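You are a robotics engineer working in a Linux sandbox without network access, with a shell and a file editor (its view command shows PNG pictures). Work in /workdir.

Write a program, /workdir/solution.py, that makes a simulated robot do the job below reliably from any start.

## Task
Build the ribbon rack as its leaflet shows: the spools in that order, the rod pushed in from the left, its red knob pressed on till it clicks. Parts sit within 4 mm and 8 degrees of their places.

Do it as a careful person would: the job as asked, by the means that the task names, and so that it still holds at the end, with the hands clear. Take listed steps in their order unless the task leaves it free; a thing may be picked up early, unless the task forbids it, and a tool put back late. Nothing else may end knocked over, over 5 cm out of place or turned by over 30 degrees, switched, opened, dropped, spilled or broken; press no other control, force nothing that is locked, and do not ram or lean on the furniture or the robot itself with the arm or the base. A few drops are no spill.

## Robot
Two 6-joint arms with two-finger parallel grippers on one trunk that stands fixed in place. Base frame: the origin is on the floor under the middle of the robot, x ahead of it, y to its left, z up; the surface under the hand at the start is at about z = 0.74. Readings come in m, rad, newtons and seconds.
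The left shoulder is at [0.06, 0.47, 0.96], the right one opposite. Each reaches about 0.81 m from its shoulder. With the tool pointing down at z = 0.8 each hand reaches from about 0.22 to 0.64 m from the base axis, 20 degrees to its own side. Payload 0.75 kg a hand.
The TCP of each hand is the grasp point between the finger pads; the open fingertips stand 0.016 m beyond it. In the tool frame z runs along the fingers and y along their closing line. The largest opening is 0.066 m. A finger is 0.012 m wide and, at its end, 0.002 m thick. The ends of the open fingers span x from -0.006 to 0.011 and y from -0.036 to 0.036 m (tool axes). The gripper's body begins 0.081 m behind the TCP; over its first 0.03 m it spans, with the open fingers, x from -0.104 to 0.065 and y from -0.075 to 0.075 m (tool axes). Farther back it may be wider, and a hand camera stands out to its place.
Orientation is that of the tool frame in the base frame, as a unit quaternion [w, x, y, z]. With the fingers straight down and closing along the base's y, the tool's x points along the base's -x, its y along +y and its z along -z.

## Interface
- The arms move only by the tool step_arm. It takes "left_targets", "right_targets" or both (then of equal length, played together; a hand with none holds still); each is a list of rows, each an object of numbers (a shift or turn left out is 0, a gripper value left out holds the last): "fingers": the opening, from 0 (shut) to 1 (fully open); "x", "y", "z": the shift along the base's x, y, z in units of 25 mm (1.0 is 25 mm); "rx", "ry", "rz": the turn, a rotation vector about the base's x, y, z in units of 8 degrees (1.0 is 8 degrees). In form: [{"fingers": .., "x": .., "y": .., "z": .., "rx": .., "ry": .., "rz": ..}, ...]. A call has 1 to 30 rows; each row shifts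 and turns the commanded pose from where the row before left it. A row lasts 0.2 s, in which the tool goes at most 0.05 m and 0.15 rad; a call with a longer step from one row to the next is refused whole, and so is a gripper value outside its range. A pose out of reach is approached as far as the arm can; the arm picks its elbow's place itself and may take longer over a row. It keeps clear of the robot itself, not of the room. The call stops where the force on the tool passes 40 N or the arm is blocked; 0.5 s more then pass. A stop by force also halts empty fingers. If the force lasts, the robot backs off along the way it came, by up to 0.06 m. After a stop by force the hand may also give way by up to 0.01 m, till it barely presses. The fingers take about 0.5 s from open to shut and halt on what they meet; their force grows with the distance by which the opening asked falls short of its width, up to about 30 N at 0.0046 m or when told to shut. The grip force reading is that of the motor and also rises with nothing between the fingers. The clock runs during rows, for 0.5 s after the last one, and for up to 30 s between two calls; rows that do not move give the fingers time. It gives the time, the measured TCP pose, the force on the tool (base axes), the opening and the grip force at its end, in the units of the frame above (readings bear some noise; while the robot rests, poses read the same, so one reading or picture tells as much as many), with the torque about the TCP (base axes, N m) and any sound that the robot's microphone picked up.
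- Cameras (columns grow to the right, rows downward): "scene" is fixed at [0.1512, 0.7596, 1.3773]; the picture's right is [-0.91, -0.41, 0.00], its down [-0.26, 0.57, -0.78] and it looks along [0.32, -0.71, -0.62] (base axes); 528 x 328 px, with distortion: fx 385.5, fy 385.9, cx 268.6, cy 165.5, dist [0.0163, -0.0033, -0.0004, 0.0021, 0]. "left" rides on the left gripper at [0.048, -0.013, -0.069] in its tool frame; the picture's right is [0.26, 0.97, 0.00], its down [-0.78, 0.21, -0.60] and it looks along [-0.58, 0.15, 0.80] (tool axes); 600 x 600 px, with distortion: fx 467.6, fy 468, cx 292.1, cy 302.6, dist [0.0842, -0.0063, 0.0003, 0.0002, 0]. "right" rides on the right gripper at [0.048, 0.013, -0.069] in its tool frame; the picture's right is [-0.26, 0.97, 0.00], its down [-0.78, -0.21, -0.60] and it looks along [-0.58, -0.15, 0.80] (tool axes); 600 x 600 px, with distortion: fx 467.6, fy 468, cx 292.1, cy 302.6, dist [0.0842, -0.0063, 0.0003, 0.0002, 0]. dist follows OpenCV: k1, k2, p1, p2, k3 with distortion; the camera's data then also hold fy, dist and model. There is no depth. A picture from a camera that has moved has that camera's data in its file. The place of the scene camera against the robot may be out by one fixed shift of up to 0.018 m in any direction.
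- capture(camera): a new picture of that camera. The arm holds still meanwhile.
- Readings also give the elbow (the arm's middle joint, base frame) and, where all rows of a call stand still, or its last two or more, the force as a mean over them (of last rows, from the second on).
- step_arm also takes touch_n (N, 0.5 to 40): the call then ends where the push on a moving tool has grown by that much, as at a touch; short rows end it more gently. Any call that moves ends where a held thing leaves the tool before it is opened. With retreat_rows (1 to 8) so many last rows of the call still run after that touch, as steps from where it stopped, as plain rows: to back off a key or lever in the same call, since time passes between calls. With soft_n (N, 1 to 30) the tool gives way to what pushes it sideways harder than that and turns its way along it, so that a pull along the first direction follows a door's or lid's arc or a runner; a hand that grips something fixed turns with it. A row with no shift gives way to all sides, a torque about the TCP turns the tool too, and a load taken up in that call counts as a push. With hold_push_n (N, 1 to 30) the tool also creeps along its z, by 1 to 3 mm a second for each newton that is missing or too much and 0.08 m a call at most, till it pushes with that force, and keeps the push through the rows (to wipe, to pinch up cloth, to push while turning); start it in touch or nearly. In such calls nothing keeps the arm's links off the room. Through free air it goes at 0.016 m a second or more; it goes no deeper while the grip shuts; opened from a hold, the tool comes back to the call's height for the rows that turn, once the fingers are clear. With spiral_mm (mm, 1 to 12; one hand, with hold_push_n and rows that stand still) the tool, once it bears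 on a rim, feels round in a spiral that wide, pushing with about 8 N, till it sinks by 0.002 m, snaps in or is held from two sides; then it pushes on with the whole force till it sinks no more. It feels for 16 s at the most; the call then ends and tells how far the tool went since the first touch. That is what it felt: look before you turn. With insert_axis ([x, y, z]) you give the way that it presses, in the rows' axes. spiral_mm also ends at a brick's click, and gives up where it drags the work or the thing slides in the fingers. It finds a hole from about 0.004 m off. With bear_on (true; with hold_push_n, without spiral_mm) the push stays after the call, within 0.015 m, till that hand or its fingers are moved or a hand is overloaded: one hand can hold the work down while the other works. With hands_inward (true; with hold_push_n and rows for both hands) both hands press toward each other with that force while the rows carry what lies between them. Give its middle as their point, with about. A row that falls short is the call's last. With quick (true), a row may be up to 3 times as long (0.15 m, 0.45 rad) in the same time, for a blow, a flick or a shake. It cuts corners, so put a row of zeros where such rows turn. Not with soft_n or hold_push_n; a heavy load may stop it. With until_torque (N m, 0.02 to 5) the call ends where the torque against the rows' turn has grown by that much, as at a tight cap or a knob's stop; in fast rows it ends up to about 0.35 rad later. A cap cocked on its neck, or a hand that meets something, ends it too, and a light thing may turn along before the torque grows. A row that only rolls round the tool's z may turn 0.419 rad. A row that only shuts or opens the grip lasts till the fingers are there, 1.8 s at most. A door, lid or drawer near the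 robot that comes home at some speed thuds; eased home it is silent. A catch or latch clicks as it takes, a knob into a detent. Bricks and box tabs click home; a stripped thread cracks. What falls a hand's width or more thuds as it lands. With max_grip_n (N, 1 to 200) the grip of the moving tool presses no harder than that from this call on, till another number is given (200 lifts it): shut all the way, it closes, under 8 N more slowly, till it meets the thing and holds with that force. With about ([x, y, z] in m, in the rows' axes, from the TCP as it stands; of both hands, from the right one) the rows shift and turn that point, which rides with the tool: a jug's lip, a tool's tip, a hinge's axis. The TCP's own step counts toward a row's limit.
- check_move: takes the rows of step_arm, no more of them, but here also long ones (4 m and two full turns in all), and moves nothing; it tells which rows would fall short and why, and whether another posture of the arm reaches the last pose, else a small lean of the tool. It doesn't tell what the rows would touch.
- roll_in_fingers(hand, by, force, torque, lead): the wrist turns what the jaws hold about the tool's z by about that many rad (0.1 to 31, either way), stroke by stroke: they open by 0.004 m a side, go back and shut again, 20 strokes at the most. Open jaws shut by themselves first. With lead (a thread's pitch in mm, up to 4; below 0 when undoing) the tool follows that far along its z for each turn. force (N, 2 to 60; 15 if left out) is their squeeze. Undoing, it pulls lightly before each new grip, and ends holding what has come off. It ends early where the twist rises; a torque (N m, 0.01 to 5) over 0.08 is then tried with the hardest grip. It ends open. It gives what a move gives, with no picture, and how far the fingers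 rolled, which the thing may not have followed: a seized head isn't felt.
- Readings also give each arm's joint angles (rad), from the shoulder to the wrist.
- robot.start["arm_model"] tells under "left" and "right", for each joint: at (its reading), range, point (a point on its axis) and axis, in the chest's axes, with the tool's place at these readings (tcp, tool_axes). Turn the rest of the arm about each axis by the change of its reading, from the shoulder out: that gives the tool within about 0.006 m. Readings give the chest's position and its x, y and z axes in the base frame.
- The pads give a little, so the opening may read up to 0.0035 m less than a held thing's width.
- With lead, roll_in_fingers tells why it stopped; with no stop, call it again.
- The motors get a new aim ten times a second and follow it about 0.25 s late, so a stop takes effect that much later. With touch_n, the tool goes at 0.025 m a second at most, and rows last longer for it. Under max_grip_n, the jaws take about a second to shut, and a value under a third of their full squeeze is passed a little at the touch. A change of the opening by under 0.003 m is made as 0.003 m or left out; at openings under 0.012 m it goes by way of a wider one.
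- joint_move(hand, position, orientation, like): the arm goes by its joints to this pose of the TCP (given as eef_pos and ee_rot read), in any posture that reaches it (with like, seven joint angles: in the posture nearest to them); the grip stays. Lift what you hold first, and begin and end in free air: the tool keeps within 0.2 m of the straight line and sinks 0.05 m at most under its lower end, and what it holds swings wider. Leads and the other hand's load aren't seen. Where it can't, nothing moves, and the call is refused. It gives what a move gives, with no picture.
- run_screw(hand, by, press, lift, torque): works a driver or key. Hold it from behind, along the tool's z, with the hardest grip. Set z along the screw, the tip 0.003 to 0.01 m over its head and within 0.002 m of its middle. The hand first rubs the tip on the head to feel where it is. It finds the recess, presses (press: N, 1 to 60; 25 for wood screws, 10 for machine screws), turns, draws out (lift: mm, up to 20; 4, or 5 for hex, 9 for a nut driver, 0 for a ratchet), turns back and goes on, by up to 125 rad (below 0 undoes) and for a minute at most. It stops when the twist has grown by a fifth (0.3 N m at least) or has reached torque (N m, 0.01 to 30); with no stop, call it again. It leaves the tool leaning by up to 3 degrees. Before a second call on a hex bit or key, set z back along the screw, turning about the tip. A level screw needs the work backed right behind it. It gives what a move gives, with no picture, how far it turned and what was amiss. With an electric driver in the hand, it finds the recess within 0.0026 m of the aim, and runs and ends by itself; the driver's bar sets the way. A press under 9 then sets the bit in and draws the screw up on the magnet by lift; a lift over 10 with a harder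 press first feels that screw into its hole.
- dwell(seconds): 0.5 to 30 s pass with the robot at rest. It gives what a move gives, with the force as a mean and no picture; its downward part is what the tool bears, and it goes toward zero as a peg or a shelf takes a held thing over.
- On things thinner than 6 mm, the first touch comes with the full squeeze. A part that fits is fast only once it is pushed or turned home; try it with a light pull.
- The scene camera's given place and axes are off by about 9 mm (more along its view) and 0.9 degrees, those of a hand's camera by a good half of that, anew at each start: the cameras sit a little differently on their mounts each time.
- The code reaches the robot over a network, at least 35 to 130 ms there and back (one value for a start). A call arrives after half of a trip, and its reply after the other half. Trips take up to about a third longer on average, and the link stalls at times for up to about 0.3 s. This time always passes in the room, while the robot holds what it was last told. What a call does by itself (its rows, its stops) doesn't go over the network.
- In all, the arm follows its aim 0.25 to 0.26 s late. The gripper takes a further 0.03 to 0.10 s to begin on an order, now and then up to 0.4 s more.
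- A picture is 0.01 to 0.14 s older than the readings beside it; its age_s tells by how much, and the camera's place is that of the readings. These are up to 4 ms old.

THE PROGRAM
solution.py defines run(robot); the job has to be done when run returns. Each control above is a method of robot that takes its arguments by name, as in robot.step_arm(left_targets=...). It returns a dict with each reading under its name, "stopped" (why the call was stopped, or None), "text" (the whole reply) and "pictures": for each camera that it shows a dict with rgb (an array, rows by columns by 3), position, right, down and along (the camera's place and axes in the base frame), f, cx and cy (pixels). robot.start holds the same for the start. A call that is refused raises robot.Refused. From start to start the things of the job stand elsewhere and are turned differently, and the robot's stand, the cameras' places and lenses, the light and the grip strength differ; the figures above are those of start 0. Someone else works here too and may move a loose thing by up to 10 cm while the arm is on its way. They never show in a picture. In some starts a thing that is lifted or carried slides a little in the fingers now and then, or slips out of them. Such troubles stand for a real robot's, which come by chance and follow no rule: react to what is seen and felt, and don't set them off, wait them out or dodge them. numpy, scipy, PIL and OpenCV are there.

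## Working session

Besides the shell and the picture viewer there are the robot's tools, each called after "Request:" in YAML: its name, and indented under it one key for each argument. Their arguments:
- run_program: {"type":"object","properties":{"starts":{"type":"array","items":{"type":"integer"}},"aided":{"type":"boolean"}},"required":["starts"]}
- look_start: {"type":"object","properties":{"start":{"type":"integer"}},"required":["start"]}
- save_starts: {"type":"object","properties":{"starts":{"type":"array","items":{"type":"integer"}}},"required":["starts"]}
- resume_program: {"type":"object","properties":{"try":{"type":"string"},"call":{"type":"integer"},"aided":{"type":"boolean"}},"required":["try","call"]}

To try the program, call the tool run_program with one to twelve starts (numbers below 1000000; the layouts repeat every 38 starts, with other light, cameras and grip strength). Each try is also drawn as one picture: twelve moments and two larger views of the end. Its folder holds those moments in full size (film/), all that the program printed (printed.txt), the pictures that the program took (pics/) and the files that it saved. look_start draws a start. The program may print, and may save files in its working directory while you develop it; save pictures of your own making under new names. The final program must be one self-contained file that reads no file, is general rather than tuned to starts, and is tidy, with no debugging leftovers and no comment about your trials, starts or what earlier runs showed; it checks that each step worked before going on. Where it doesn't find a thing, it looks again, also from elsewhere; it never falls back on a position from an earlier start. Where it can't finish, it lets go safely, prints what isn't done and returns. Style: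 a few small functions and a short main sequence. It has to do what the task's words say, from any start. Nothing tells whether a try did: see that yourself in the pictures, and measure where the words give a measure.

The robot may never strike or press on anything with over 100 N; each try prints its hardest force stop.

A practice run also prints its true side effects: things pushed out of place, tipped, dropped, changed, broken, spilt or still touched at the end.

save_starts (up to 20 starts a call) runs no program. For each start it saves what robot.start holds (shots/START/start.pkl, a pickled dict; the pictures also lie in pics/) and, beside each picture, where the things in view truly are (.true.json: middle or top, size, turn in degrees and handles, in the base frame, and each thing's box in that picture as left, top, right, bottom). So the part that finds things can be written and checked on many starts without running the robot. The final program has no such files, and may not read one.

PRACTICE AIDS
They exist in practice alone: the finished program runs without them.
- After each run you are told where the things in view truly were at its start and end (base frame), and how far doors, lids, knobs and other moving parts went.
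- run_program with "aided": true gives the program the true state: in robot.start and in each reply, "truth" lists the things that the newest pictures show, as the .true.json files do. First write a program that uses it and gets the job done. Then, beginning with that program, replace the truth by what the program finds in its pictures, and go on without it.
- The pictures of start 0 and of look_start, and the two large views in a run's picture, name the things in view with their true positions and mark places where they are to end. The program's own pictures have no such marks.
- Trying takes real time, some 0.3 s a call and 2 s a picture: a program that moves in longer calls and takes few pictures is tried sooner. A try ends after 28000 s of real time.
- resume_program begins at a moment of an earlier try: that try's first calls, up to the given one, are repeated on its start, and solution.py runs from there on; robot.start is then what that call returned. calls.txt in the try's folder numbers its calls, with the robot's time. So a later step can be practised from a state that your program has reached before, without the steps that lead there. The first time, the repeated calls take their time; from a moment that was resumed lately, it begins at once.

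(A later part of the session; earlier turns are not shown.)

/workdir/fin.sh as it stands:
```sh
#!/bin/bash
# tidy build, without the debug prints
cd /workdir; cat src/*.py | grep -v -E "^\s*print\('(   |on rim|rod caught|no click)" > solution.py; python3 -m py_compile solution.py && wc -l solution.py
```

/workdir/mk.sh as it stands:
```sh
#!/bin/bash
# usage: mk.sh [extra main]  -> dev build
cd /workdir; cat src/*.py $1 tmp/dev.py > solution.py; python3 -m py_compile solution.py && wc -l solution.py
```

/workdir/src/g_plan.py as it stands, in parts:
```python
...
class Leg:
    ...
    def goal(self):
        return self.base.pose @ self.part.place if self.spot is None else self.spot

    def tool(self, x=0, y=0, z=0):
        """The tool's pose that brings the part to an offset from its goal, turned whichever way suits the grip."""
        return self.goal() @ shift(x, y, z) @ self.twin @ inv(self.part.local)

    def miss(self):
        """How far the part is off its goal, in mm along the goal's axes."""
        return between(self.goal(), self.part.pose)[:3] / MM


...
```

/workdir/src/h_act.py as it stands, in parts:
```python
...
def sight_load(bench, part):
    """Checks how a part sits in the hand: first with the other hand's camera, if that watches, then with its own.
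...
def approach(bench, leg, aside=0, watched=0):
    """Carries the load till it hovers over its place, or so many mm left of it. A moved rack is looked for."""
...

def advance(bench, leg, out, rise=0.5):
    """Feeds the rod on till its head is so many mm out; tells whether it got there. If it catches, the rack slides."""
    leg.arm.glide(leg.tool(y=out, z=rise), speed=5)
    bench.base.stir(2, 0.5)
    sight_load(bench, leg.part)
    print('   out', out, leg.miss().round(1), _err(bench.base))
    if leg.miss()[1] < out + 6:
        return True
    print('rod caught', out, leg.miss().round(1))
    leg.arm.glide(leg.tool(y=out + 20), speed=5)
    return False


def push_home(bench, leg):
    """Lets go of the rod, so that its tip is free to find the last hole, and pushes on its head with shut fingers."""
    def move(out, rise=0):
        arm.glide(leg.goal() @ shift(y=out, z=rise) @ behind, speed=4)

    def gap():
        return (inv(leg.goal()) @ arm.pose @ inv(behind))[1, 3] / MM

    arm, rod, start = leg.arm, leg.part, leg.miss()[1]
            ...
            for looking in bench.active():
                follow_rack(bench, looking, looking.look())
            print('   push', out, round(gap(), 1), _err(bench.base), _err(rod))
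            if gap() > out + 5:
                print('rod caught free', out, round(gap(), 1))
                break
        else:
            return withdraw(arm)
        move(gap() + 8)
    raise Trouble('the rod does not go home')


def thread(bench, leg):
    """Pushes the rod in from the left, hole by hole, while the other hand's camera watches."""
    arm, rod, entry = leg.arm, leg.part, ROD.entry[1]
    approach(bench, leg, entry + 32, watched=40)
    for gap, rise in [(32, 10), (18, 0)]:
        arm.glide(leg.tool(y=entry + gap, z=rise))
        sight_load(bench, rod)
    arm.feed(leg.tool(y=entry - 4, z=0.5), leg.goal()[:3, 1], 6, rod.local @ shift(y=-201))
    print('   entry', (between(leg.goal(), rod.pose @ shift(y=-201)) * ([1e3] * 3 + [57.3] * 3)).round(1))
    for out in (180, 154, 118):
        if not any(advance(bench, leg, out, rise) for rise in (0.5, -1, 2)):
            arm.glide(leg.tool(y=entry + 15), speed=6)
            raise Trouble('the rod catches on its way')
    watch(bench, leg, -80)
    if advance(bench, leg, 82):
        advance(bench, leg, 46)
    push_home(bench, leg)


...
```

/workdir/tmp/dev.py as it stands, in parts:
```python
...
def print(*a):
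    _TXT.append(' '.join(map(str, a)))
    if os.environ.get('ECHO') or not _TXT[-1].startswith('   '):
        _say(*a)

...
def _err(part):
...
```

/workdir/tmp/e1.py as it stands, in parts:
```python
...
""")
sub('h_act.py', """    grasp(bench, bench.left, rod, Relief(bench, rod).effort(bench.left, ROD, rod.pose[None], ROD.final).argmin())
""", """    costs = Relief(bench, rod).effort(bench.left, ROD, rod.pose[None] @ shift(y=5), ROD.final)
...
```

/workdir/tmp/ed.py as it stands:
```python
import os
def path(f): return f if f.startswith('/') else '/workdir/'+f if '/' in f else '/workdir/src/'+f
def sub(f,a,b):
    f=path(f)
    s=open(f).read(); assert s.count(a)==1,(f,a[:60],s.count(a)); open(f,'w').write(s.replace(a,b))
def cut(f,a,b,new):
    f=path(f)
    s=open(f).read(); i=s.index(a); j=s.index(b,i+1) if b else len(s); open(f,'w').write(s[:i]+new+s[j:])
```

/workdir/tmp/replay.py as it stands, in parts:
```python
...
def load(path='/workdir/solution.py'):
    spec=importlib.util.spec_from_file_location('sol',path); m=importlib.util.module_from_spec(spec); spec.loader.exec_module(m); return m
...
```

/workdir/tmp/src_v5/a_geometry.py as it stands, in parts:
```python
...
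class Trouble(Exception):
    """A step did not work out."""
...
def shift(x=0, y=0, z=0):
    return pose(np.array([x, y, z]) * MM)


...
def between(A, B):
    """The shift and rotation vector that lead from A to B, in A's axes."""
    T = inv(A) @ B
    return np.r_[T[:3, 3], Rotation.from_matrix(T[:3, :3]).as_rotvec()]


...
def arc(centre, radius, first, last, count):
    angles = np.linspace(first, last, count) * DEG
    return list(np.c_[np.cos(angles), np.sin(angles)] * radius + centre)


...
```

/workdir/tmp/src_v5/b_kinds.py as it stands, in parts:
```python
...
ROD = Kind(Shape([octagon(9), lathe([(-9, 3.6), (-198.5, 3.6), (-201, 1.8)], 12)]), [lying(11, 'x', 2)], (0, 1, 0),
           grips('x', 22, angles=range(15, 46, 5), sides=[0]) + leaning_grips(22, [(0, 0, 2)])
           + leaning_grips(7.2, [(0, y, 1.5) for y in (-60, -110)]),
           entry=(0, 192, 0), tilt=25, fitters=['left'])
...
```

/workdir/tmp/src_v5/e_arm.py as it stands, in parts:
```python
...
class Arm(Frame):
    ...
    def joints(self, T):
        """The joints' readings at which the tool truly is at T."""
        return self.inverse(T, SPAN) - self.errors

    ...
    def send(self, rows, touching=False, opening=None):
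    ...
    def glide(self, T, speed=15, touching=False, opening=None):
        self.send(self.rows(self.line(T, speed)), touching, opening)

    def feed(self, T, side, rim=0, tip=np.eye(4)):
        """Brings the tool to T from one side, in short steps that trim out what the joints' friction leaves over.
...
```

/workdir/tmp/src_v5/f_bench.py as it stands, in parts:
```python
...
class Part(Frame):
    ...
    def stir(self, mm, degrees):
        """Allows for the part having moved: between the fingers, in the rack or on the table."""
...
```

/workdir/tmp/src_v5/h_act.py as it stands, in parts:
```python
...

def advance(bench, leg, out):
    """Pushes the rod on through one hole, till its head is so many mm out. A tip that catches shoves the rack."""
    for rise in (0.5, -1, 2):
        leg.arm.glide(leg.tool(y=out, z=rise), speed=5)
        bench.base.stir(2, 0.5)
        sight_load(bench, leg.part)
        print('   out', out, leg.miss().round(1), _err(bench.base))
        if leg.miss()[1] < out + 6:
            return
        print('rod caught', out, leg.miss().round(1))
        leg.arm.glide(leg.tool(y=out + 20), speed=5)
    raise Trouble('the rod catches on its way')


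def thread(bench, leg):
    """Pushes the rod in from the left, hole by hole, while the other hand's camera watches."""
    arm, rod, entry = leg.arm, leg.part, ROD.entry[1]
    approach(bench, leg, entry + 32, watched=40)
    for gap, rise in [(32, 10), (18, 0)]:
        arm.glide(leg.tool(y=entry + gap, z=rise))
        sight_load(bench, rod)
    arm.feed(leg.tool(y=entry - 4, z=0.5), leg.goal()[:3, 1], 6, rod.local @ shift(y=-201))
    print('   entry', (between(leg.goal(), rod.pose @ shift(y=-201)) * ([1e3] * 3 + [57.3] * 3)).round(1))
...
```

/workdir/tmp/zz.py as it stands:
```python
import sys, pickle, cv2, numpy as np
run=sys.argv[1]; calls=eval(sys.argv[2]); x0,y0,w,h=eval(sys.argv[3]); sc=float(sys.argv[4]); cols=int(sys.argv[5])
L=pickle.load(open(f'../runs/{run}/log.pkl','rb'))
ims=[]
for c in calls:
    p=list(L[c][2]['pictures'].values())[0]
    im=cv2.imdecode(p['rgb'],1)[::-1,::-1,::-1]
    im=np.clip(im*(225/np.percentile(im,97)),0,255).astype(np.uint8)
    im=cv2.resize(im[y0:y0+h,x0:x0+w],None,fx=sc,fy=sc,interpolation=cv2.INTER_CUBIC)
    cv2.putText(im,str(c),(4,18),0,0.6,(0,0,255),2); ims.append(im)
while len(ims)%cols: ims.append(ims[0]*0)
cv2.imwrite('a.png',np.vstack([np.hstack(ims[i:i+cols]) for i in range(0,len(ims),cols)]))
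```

View /workdir/tmp/a.png

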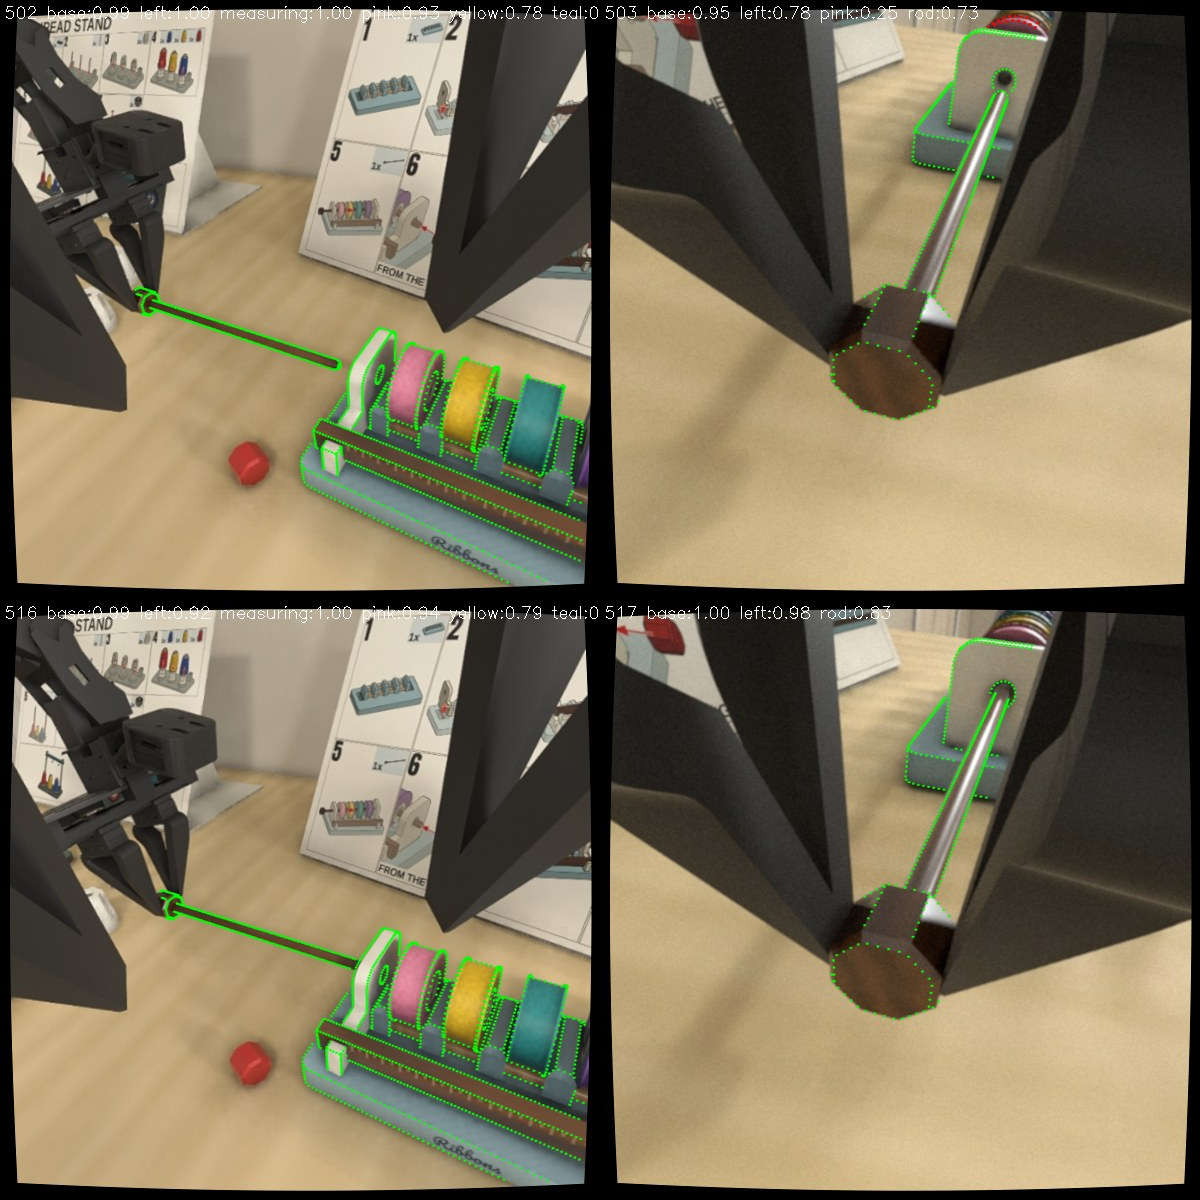

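```bash
cd /workdir/tmp; python3 zz.py 033_start2062 "[503,517,521,525]" "(365,45,80,80)" 4.4 4;  awk '/== thread/{c++} c==2' ../runs/033_start2062/log.txt | grep -E "entry|out " | head -3 | cut -c1-100; python3 - <<'EOF'
import pickle,numpy as np
L=pickle.load(open('/workdir/runs/033_start2062/log.pkl','rb'))
for i in range(511,527):
    n,k,r=L[i]
    if n=='step_arm':
        rows=k['left_targets']; print(i,len(rows),np.round([sum(x.get(a,0) for x in rows)*25 for a in 'xyz'],1),np.round(np.array(r['left_eef_pos'])*1e3,1),r['left_force'])
EOF
```

```text
   entry [ -0.1 -12.8   0.9  -0.1   0.2   0.1]
   out 180 [ -0.6 181.1   1. ] at [494.1  -9.3 762.1] yaw 89.5
   out 154 [  0.4 155.8  -0.1] at [494.1  -9.4 762.1] yaw 89.5
511 1 [ 2.8 -2.5  3.1] [503.4 291.2 805. ] [-8.5, 3.6, 1.6]
512 1 [ 1.  -2.9  0.3] [504.8 289.2 804.8] [-8.7, 2.2, 2.2]
513 1 [-0.3 -2.5  7.8] [503.8 285.1 804.8] [3.7, 0.7, -2.6]
514 1 [ 0.1 -1.1 -0.1] [503.8 284.8 804.9] [3.0, -0.4, -3.0]
515 5 [ 0.2 -8.7 -8.2] [505.5 281.6 803.9] [-8.8, 5.5, 1.9]
518 6 [ 1.2 17.   8. ] [506.  287.3 804.3] [8.6, -3.4, -3.7]
519 6 [ -2.5 -15.1  -8.8] [504.7 282.1 803.7] [-5.0, 4.5, 1.8]
522 6 [ 1.5 16.5  8.1] [503.7 288.4 803.5] [7.8, -3.5, -3.7]
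523 6 [ -0.8 -16.1  -5. ] [504.4 281.4 805.8] [-7.8, 5.1, 0.9]
526 6 [ 2.6 17.4  6. ] [505.9 290.4 804.6] [9.6, -3.1, -4.3]
```

View /workdir/tmp/a.png

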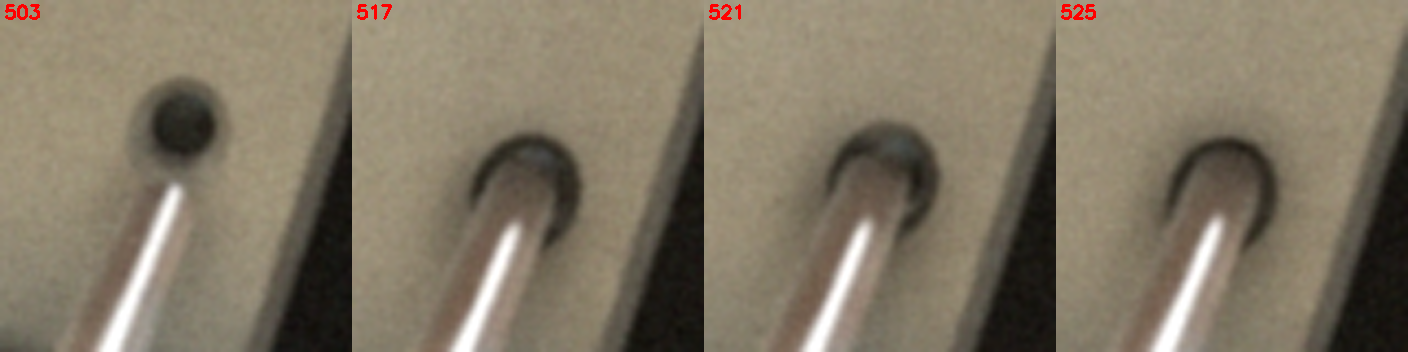

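```bash
cd /workdir/tmp; cp -r ../src src_v6; cat > e2.py <<'EOF'
from ed import *
cut('h_act.py', "def advance(bench, leg, out, rise=0.5):", "def push_home(", '''def advance(bench, leg, out):
    """Feeds the rod on till its head is so many mm out; tells whether it got there.

    A tip that catches may slide the rack. It is wiggled in growing circles while the push is kept up.
    """
    arm = leg.arm
    arm.glide(leg.tool(y=out, z=0.5), speed=5)
    for radius in (0, 2, 3.5):
        if radius:
            ring = arc((0, 0.5), radius, 0, 360, 13) + [(0, 0.5)]
            arm.send(arm.rows([arm.joints(leg.tool(x, leg.miss()[1] - 2, z)) for x, z in ring]))
        bench.base.stir(2, 0.5)
        sight_load(bench, leg.part)
        print('   out', out, leg.miss().round(1), _err(bench.base))
        if leg.miss()[1] < out + 6:
            return True
        print('rod caught', out, leg.miss().round(1))
    arm.glide(leg.tool(y=leg.miss()[1] + 20), speed=5)
    return False


''')
sub('h_act.py', """        move(gap() + 8)
""", """        move(gap() + 16)
""")
sub('h_act.py', """    for out in (180, 154, 118):
        if not any(advance(bench, leg, out, rise) for rise in (0.5, -1, 2)):
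            arm.glide(leg.tool(y=entry + 15), speed=6)
            raise Trouble('the rod catches on its way')
""", """    if not all(advance(bench, leg, out) for out in (180, 154, 118)):
        arm.glide(leg.tool(y=entry + 15), speed=6)
        raise Trouble('the rod catches on its way')
""")
EOF
python3 e2.py; cd ..; ls runs/033_start2062/ck*; grep "== locate" runs/033_start2062/log.txt | tail -4; cat > tmp/main_wig.py <<'EOF'

RESUME = '/workdir/runs/033_start2062/ck_XXX.pkl'
LIMIT = 3000


def thread(bench, leg):
    arm, rod, entry = leg.arm, leg.part, ROD.entry[1]
    approach(bench, leg, entry + 32, watched=40)
    for gap, rise in [(32, 10), (18, 0)]:
        arm.glide(leg.tool(y=entry + gap, z=rise))
        sight_load(bench, rod)
    plain = leg.tool
    for dx, dz in [(0, 0), (-2, 0), (2, 0), (0, -2), (0, 2), (-3, 0), (3, 0), (0, -3), (0, 3), (-2, -2), (0, 0)]:
        leg.tool = lambda x=0, y=0, z=0: plain(x + dx, y, z + dz)
        arm.feed(leg.tool(y=entry - 4, z=0.5), leg.goal()[:3, 1], 6, rod.local @ shift(y=-201))
        print('TRY', dx, dz, (between(leg.goal(), rod.pose @ shift(y=-201)) * 1e3)[:3].round(1))
        print('  ->', advance(bench, leg, 180), leg.miss().round(1), _err(bench.base))
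        arm.glide(leg.tool(y=entry + 18), speed=6)
        bench.base.stir(2, 0.5)
        sight_load(bench, rod)
    raise SystemError('end of test')
EOF
```

```text
runs/033_start2062/ck_002.pkl
runs/033_start2062/ck_018.pkl
runs/033_start2062/ck_101.pkl
runs/033_start2062/ck_153.pkl
runs/033_start2062/ck_228.pkl
runs/033_start2062/ck_312.pkl
runs/033_start2062/ck_365.pkl
runs/033_start2062/ck_418.pkl
runs/033_start2062/ck_470.pkl
runs/033_start2062/ck_540.pkl
runs/033_start2062/ck_622.pkl
   == locate #418 t=599 purple spool
   == locate #470 t=664 rod
   == locate #540 t=770 rod
   == locate #622 t=904 knob
```

```bash
cd /workdir; sed -i 's/ck_XXX/ck_470/' tmp/main_wig.py; ./mk.sh tmp/main_wig.py
```

```text
1850 solution.py
```

Request:
resume_program:
  try: "033_start2062"
  call: 470
  aided: true

```text
start 2062: the program crashed; ended at 963 s after 262 calls; force stops 0; side effects: rr rod is still touched; picture: runs/034_start2062/film.png
truly, at the start (base frame, m): end plate middle [0.339, -0.234, 0.779], turned -112.0 degrees; end plate middle [0.321, -0.279, 0.779], turned -112.0 degrees; measuring bar middle [0.399, -0.029, 0.749], turned -84.0 degrees; ribbon spool middle [0.501, -0.252, 0.771], turned 150.0 degrees; ribbon spool middle [0.537, -0.19, 0.771], turned 150.0 degrees; ribbon spool middle [0.483, -0.283, 0.771], turned 150.0 degrees; ribbon spool middle [0.519, -0.221, 0.771], turned 150.0 degrees; ribbon rod middle [0.307, 0.153, 0.748], turned 107.0 degrees; rod knob middle [0.427, 0.137, 0.751], turned 138.0 degrees; slotted holder middle [0.347, -0.263, 0.75], turned -112.0 degrees; card reel holder middle [0.51, -0.236, 0.751], turned -120.0 degrees; ribbon rack base middle [0.493, -0.005, 0.762], turned -90.0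 degrees; spool pin middle [0.385, 0.39, 0.781], turned 0.0 degrees
truly, at the end (base frame, m): end plate middle [0.49, 0.079, 0.779], turned -91.0 degrees; end plate middle [0.486, -0.091, 0.779], turned -91.0 degrees; measuring bar middle [0.454, -0.006, 0.776], turned -91.0 degrees; ribbon spool middle [0.508, 0.047, 0.791], turned -1.0 degrees; ribbon spool middle [0.507, 0.012, 0.791], turned -1.0 degrees; ribbon spool middle [0.506, -0.024, 0.791], turned -1.0 degrees; ribbon spool middle [0.505, -0.06, 0.791], turned -1.0 degrees; ribbon rod middle [0.511, 0.205, 0.791], turned 19.0 degrees; rod knob middle [0.427, 0.137, 0.751], turned 138.0 degrees; cone holder middle [0.495, 0.385, 0.76], turned 0.0 degrees; cone holder middle [0.57, 0.435, 0.76], turned 0.0 degrees; spool pin middle [0.385, 0.39, 0.781], turned 0.0 degrees; cone holder middle [0.49, 0.465, 0.76], turned 0.0 degrees; spool pin middle [0.385, 0.43, 0.781], turned 0.0 degrees; pin holder middle [0.385, 0.43, 0.751], turned -90.0 degrees; spool pin middle [0.385, 0.47, 0.781], turned 0.0 degrees
TRY 0 0 [ -0.1 -13.3   0.8]
rod caught 180 [ -0.1 187.5  -2.4]
  -> True [ -0.5 180.8   0.3] at [493.4  -9.4 762.1] yaw 89.7
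TRY -2 0 [ -1.6 -12.2   1.2]
rod caught 180 [ -2.9 187.6   1.3]
  -> True [ -0.9 182.6   0.6] at [493.7  -9.4 762.1] yaw 89.6
TRY 2 0 [  3.6 -12.1   0.3]
rod caught 180 [ -1.3 189.4   0.7]
  -> True [  0.7 181.6   0.1] at [494.9 -10.  762.1] yaw 88.9
TRY 0 -2 [  1.  -12.1  -1. ]
rod caught 180 [ -0.9 189.7  -0.7]
  -> True [  1.5 182.3  -2.3] at [494.8  -9.7 762.1] yaw 88.9
TRY 0 2 [  0.8 -12.3   2.4]
  -> True [ -0.5 184.4   1.5] at [494.6  -9.6 762.1] yaw 88.8
TRY -3 0 [ -2.6 -12.2   0.5]
  -> True [ -3.7 185.9   0.9] at [494.5  -9.6 762.1] yaw 88.8
TRY 3 0 [  5.4 -11.1  -0.1]
rod caught 180 [  5.6 191.2   0.2]
rod caught 180 [  2.5 191.5  -0.5]
rod caught 180 [  2.5 191.3   0.5]
  -> False [ -0.2 200.6   1.6] at [494.8 -10.1 762.1] yaw 88.4
TRY 0 -3 [  0.9 -11.7  -3.5]
rod caught 180 [ -0.9 189.1  -2.8]
  -> True [  1.4 182.   -2.3] at [495.1 -10.  762.1] yaw 88.3
TRY 0 3 [  0.2 -12.3   3.2]
rod caught 180 [  0.2 188.2   3.3]
  -> True [ -0.3 182.7   3.2] at [495.   -9.8 762.1] yaw 88.3
TRY -2 -2 [ -1.3 -12.2  -0.8]
rod caught 180 [ -2.  188.8  -1.6]
  -> True [ -2.  182.8  -1.7] at [494.8  -9.7 762.1] yaw 88.3
TRY 0 0 [ -1.2 -12.5  -0.2]
rod caught 180 [ -0.8 187.2   1. ]
  -> True [  0.9 182.3  -0.3] at [494.7 -10.  762.1] yaw 88.2
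calls 263 clock 962.1 real 1255 cpu 67
Traceback (most recent call last):
  File "solution.py", line 1801, in run
    _run(_Robot(robot))
    ~~~~^^^^^^^^^^^^^^^
  File "solution.py", line 1626, in run
    build_in(bench, part)
    ~~~~~~~~^^^^^^^^^^^^^
  File "solution.py", line 1604, in build_in
    {ROD: thread, KNOB: press}.get(part.kind, put)(bench, fetch(bench, part))
    ~~~~~~~~~~~~~~~~~~~~~~~~~~~~~~~~~~~~~~~~~~~~~~^^^^^^^^^^^^^^^^^^^^^^^^^^^
  File "solution.py", line 1782, in g
    return f(*a, **k)
  File "solution.py", line 1655, in thread
    raise SystemError('end of test')
SystemError: end of test
```

```bash
cd /workdir; grep -E "^(TRY|  ->|rod caught|Trouble)" runs/034_start2062/log.txt | cut -c1-130
```

```text
TRY 0 0 [ -0.1 -13.3   0.8]
rod caught 180 [ -0.1 187.5  -2.4]
  -> True [ -0.5 180.8   0.3] at [493.4  -9.4 762.1] yaw 89.7
TRY -2 0 [ -1.6 -12.2   1.2]
rod caught 180 [ -2.9 187.6   1.3]
  -> True [ -0.9 182.6   0.6] at [493.7  -9.4 762.1] yaw 89.6
TRY 2 0 [  3.6 -12.1   0.3]
rod caught 180 [ -1.3 189.4   0.7]
  -> True [  0.7 181.6   0.1] at [494.9 -10.  762.1] yaw 88.9
TRY 0 -2 [  1.  -12.1  -1. ]
rod caught 180 [ -0.9 189.7  -0.7]
  -> True [  1.5 182.3  -2.3] at [494.8  -9.7 762.1] yaw 88.9
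TRY 0 2 [  0.8 -12.3   2.4]
  -> True [ -0.5 184.4   1.5] at [494.6  -9.6 762.1] yaw 88.8
TRY -3 0 [ -2.6 -12.2   0.5]
  -> True [ -3.7 185.9   0.9] at [494.5  -9.6 762.1] yaw 88.8
TRY 3 0 [  5.4 -11.1  -0.1]
rod caught 180 [  5.6 191.2   0.2]
rod caught 180 [  2.5 191.5  -0.5]
rod caught 180 [  2.5 191.3   0.5]
  -> False [ -0.2 200.6   1.6] at [494.8 -10.1 762.1] yaw 88.4
TRY 0 -3 [  0.9 -11.7  -3.5]
rod caught 180 [ -0.9 189.1  -2.8]
  -> True [  1.4 182.   -2.3] at [495.1 -10.  762.1] yaw 88.3
TRY 0 3 [  0.2 -12.3   3.2]
rod caught 180 [  0.2 188.2   3.3]
  -> True [ -0.3 182.7   3.2] at [495.   -9.8 762.1] yaw 88.3
TRY -2 -2 [ -1.3 -12.2  -0.8]
rod caught 180 [ -2.  188.8  -1.6]
  -> True [ -2.  182.8  -1.7] at [494.8  -9.7 762.1] yaw 88.3
TRY 0 0 [ -1.2 -12.5  -0.2]
rod caught 180 [ -0.8 187.2   1. ]
  -> True [  0.9 182.3  -0.3] at [494.7 -10.  762.1] yaw 88.2
```

```bash
cd /workdir; ./fin.sh; awk 'length>120' solution.py | wc -l; grep -n "print(\|_err\|open(" solution.py; python3 -m pyflakes solution.py 2>/dev/null; sed -n 1,95p solution.py; cat src/c_vision.py
```

```text
1618 solution.py
0
1556:        print(f'The {part.name} was not seen in its place.')
1612:            print('Trouble:', trouble)
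1618:    print('Not seen in place: ' + ', '.join(missing) if missing else 'The rack is built.')
"""Builds the ribbon rack: end plates, measuring bar, spools, rod and knob.

The hand cameras find each part by its colour and outline. One Kalman filter holds the parts' poses
together with the errors of the arms' joints and camera mounts, so every picture also calibrates the
arm that took it. A part that no single hand can both fetch and fit is set down between the arms and
taken again. Lengths are in metres, but shapes and shifts are written in millimetres.
"""
from contextlib import suppress

import cv2
import numpy as np
from numpy.linalg import inv, norm
from scipy.linalg import block_diag
from scipy.spatial import ConvexHull
from scipy.spatial.transform import Rotation

MM = 0.001
DEG = np.pi / 180
TABLE = 0.74
SIDES = ('left', 'right')


class Trouble(Exception):
    """A step did not work out."""


# ---------------------------------------------------------------- poses

def pose(position, rotation=np.eye(3)):
    T = np.zeros(np.broadcast_shapes(np.shape(position)[:-1], np.shape(rotation)[:-2]) + (4, 4))
    T[..., :3, :3], T[..., :3, 3], T[..., 3, 3] = rotation, position, 1
    return T


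def shift(x=0, y=0, z=0):
    return pose(np.array([x, y, z]) * MM)


def spin(axis, angle):
    i = 'xyz'.index(axis)
    j, k = (i + 1) % 3, (i + 2) % 3
    R = np.zeros(np.shape(angle) + (3, 3))
    R[..., i, i] = 1
    R[..., j, j] = R[..., k, k] = np.cos(angle)
    R[..., k, j], R[..., j, k] = np.sin(angle), -np.sin(angle)
    return R


def turn(axis, degrees):
    return pose(np.zeros(3), spin(axis, np.asarray(degrees) * DEG))


def twist(step):
    return pose(step[..., :3], Rotation.from_rotvec(step[..., 3:]).as_matrix())


def between(A, B):
    """The shift and rotation vector that lead from A to B, in A's axes."""
    T = inv(A) @ B
    return np.r_[T[:3, 3], Rotation.from_matrix(T[:3, :3]).as_rotvec()]


def adjoint(T):
    R = T[:3, :3]
    return np.block([[R, np.cross(T[:3, 3], R.T).T], [np.zeros((3, 3)), R]])


def carry(T, points):
    return points @ np.swapaxes(T[..., :3, :3], -1, -2) + T[..., None, :3, 3]


def unit(v):
    return v / (norm(v, axis=-1, keepdims=True) + 1e-12)


def dot(a, b):
    return np.sum(a * b, -1)


def doubt(T, frame, mm, degrees):
    """Covariance of pose T, from standard deviations along and about the axes of a frame."""
    A = adjoint(inv(T) @ frame) * np.r_[np.multiply(mm, [MM] * 3), np.multiply(degrees, [DEG] * 3)]
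    return A @ A.T


# ---------------------------------------------------------------- shapes

class Shape:
    """Convex solids and printed loops, with sample points along their edges, but none below z = cut."""

    def __init__(self, solids, loops=(), gap=2.0, cut=-np.inf):
        self.solids = [np.array(corners, float) * MM for corners in solids]
        self.corners = np.concatenate(self.solids)
        self.planes, edges = [], []
        for corners in self.solids:


# ---------------------------------------------------------------- pictures

CELL = 0.0025
GRID = np.dstack(np.meshgrid(np.arange(0.15, 0.72, CELL), np.arange(-0.55, 0.65, CELL), indexing='ij'))


def sample(image, pixels):
    values = cv2.remap(np.float32(image), np.float32(pixels).reshape(len(pixels), -1, 2), None, cv2.INTER_LINEAR)
    return values.reshape(pixels.shape[:-1] + image.shape[2:])


def classify(rgb, log):
    """The index in COLOURS of each pixel; the table top serves as the reference for light and colour cast."""
    tint = np.dstack([log[..., 0] - log[..., 1], log[..., 1] - log[..., 2], log.mean(2)])
    usual = np.array([0.16, 0.33, 5.0])
    table = (abs(tint - usual) < (0.09, 0.11, 0.6)).all(2) & (rgb[..., 0] < 250)
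    tint -= np.median(np.r_[tint[table], [usual] * 1000], 0)
    clipped = (rgb > 250) & (True, True, False)
    costs = []
    for colour in np.float32(list(COLOURS.values())):
        off = (tint - colour[:3]) / colour[3:]
        off[clipped & (off < 0)] = 0
        costs.append(np.einsum('ijk,ijk->ij', off, off) + 2 * np.log(colour[3:].prod()))
    return np.argmin(costs, 0)


class View:
    """A hand camera's picture, undistorted and with its pixels sorted by colour."""

    def __init__(self, picture):
        self.focus = np.array([picture['f'], picture.get('fy', picture['f'])])
        self.centre = np.array([picture['cx'], picture['cy']])
        lens = np.r_[np.c_[np.diag(self.focus), self.centre], [(0, 0, 1)]], np.array(picture.get('dist', [0.0] * 5))
        self.rgb = cv2.undistort(picture['rgb'], *lens)
        filled = cv2.undistort(np.ones(self.rgb.shape[:2], np.float32), *lens)
        self.valid = cv2.erode(filled, np.ones((7, 7)), borderValue=0) > 0.99
        self.log = np.log(cv2.GaussianBlur(np.float32(self.rgb), (0, 0), 0.8) + 12)
        self.classes = classify(self.rgb, self.log)

    def pixels(self, points):
        return points[..., :2] / np.maximum(points[..., 2:], 1e-3) * self.focus + self.centre

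    def rays(self, pixels):
        return np.c_[(pixels - self.centre) / self.focus, np.ones(len(pixels))]

    def shows(self, colour):
        return self.valid & (self.classes == list(COLOURS).index(colour))

    def mask(self, colour):
        """1 where the colour shows, -1 where another does, 0 on fingers, in deep shade, on gloss and outside."""
        unclear = ~self.valid | self.shows('black') | self.shows('white') & (colour == 'brown')
        return np.float32(np.where(self.shows(colour), 1, unclear - 1.0))

    def from_above(self, image, camera, z):
        """An image of this view, laid on the GRID at height z."""
        return sample(image, self.pixels(carry(inv(camera), np.insert(GRID, 2, z, 2))))

    def table_top(self, camera):
        """The cells of the GRID that lie within the table's edges, as far as this view shows them."""
        bare = cv2.erode(self.from_above(self.shows('table'), camera, TABLE), np.ones((5, 5))) > 0.5
        return paint(np.zeros(bare.shape), [np.argwhere(bare)[:, ::-1]]) > 0 if bare.any() else bare


def paint(image, outlines, value=1):
    for points in outlines:
        cv2.fillConvexPoly(image, cv2.convexHull(np.int32(np.clip(points, -9000, 9000) * 16)), value, shift=4)
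    return image


class Edges:
    """The visible edge samples of a shape whose pose in the camera's frame is T."""

    def __init__(self, view, shape, T, screens):
        eye = inv(T)[:3, 3]
        index, outline = shape.seen_from(eye)
        points = carry(T, shape.points[index])
        keep = (points[:, 2] > 0.02) & (sample(view.valid, view.pixels(points)) > 0.99)
        for screen, S in screens:
            keep[keep] = ~screen.hides(inv(S)[:3, 3], carry(inv(S), points[keep]), grow=1.2 * MM)
        self.view, self.share, self.count = view, keep.mean(), keep.sum()
        index, points, self.outline = index[keep], points[keep], outline[keep]
        self.pixels = view.pixels(points)
        self.along, outward = (view.pixels(points + 1e-4 * way[index] @ T[:3, :3].T) - self.pixels
                               for way in (shape.along, shape.one + shape.two))
        self.along = unit(self.along)
        self.across = self.along[:, ::-1] * (1, -1)
        self.across[dot(self.across, outward) < 0] *= -1
        self.rim = self.outline & ~shape.hides(eye, carry(inv(T), view.rays(self.pixels + 3 * self.across)))
        self.zoom = np.maximum(1, 0.14 / points[:, 2])
        scaled = self.across * view.focus / points[:, 2:]
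        pull = np.c_[scaled, -dot(scaled, points[:, :2]) / points[:, 2]] @ T[:3, :3]
        self.slopes = np.c_[pull, np.cross(shape.points[index], pull), self.outline]

    def profile(self, image, steps, aside=0):
        return sample(image, (self.pixels + aside * self.along)[:, None] + steps[..., None] * self.across[:, None])

    def by_colour(self, mask, reach):
        """Offsets in pixels to the nearest border of the mask, and their weights."""
        steps = np.linspace(-3, 3, 49)
        width = min(6, max(2, round(40 / reach)))
        sums = np.pad(self.profile(mask, steps * reach), [(0, 0), (width + 1, width)], 'edge').cumsum(1) / width
        inside = sums[:, width:-width - 1] - sums[:, :-2 * width - 1]
        outside = sums[:, 2 * width + 1:] - sums[:, width + 1:-width]
        border = np.minimum(inside, -outside)
        best = ((border + 0.3 * (inside - outside)) * np.exp(-steps ** 2 / 8)).argmax(1)
        return steps[best] * reach, np.clip(border[np.arange(self.count), best] * 1.5 - 0.2, 0, 1) * self.rim

    def by_contrast(self, reach):
        """Offsets in pixels to the nearest clear step in brightness or hue, and their weights."""
        grid = np.linspace(-3, 3, 25)
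        steps = grid * reach * self.zoom[:, None]
        step = sum(side * self.profile(self.view.log, steps + side, aside)
                   for side in (-1, 1) for aside in (-1.5, 0, 1.5)) / 3
        strength = np.sqrt(dot(step, step) + 24 * step.var(-1))
        before, here, after = strength[:, :-2], strength[:, 1:-1], strength[:, 2:]
        peaks = (here > before) & (here >= after)
        best = (peaks * np.minimum(here, 0.6 * here ** 0.5) * np.exp(-grid[1:-1] ** 2 / 4.5)).argmax(1)
        before, here, after, peak, offset = (x[np.arange(self.count), best]
                                             for x in (before, here, after, peaks, steps[:, 1:]))
        offset += np.clip((after - before) / np.maximum(2 * here - before - after, 1e-6), -1, 1) * reach * self.zoom / 8
        return offset, np.clip((here - 0.06) / 0.2, 0, 1) * peak


class Fit:
    """A shape's pose in a view, refined from a guess with a given covariance.

    outline tells how much of the visible outline the picture bears out in the right colour, detail how much of
    all visible edges, apart how much of the outline stands against another colour, and share how much of the
    shape is in view. match sums it up; gloss at a grazing angle hides the colour, but not the edges.
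    """

    def __init__(self, view, shape, colour, guess, spread, screens=()):
        self.pose = guess
        self.match = self.outline = self.detail = self.apart = self.share = self.surprise = 0
        mask, prior = view.mask(colour), inv(block_diag(spread, 0.6 ** 2))
        start = None
        for reach in (30, 30, 22, 15, 15, 10, 7, 5, 3, 2, 1.5, 1, 1):
            if start is not None and reach > start:
                continue
            edges = Edges(view, shape, self.pose, screens)
            if edges.rim.sum() < 12:
                return
            if start is None:
                start = max(3, 2 * np.sqrt(dot(edges.slopes[:, :6] @ spread, edges.slopes[:, :6]).mean()))
                if reach > start:
                    continue
            offsets, weights = edges.by_colour(mask, reach) if reach > 3 else edges.by_contrast(reach)
            scale = reach * (1 if reach > 3 else edges.zoom)
            gone, step = np.r_[between(guess, self.pose), 0], np.zeros(7)
            for slack in (1.5, 0.6, 0.6, 0.6):
                weight = weights / (1 + ((offsets - edges.slopes @ step) / (slack * scale)) ** 2) / (2 * scale) ** 2
                covariance = inv(edges.slopes.T * weight @ edges.slopes + prior)
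                step = covariance @ (edges.slopes.T * weight @ offsets - prior @ gone)
            self.pose = self.pose @ twist(step[:6])
        on_edge = (abs(offsets - edges.slopes @ step) < 1.3 * scale) & (weights > 0.1)
        inside = edges.profile(mask, np.array([-4.0, -3.0])).max(1)[edges.rim]
        self.outline = (on_edge[edges.rim] & (inside >= 0)).mean() * min(1, 3 * (inside > 0).mean())
        self.detail, self.share = on_edge.mean(), edges.share
        area = mask[paint(np.zeros_like(mask), [view.pixels(carry(self.pose, solid)) for solid in shape.solids]) > 0]
        self.match = max(self.outline, (self.detail - 0.2) * ((area > 0).sum() > (area < 0).sum() / 3))
        self.apart = (edges.profile(mask, np.array([4.0]))[edges.rim] <= 0).mean()
        self.spread = covariance[:6, :6]

    def merit(self):
        return (self.match + self.detail) / 2 - self.surprise / 100


def candidates(view, camera, part, riders, rest, area):
    """Poses on the table at which a part and those that ride on it fill a patch of their colours, the best first."""
    kind, eye, level = part.kind, camera[:3, 3], rest[2, 3]
    solids = kind.shape.solids + [carry(rider.local, solid) for rider in riders for solid in rider.kind.shape.solids]
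    half, tile = int(1.2 * norm(kind.shape.corners, axis=1).max() / CELL) + 12, 40
    above = view.from_above(np.max([view.mask(one.colour) for one in [part] + riders], 0), camera, level)
    around = 36 + int(np.ptp(kind.shape.corners, axis=0)[:2].min() / CELL)
    ground = view.shows('table') | view.shows('blue') & (part.fell is not None)
    on_table = cv2.blur(view.from_above(ground, camera, level), (around, around)) > 0.1
    on_table &= area & view.table_top(camera) & (GRID[..., 0] < 0.635)
    padded, found = np.pad(above, half), []
    for corner in np.mgrid[:above.shape[0]:tile, :above.shape[1]:tile].reshape(2, -1).T:
        cells = np.s_[corner[0]:corner[0] + tile, corner[1]:corner[1] + tile]
        if (on_table[cells] & (above[cells] > 0)).sum() < 12:
            continue
        centre = GRID[0, 0] + (corner + tile / 2) * CELL
        for yaw in range(0, 360, 4 if half > 55 else 15):
            T = pose(np.r_[centre, 0]) @ turn('z', yaw) @ rest
            rays = [carry(T, solid) - eye for solid in solids]
            shadows = [((p * (level - eye[2]) / p[:, 2:] + eye)[:, :2] - centre)[:, ::-1] / CELL + half for p in rays]
            inside = paint(np.zeros((2 * half + 1,) * 2, np.float32), shadows)
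            ring = cv2.dilate(inside, np.ones((7, 7))) - inside
            patch = padded[corner[0]:, corner[1]:][:tile + 2 * half, :tile + 2 * half]
            scores = cv2.matchTemplate(patch, inside / inside.sum() - ring / max(1, ring.sum()), cv2.TM_CCORR)
            scores *= on_table[cells]
            T[:2, 3] = GRID[cells].reshape(-1, 2)[scores.argmax()]
            if scores.max() > 0.8:
                found.append((scores.max(), T))
    distinct = []
    for _, T in sorted(found, key=lambda item: -item[0]):
        if all(norm((T - other)[:3, 3]) > 0.03 or kind.misturn(inv(T) @ other) > 40 * DEG for other in distinct):
            distinct.append(T)
    return distinct[:8]
```

```bash
cd /workdir; cp solution.py tmp/final_v2.py; cp -r src tmp/src_v7
```

```text
(no output)
```

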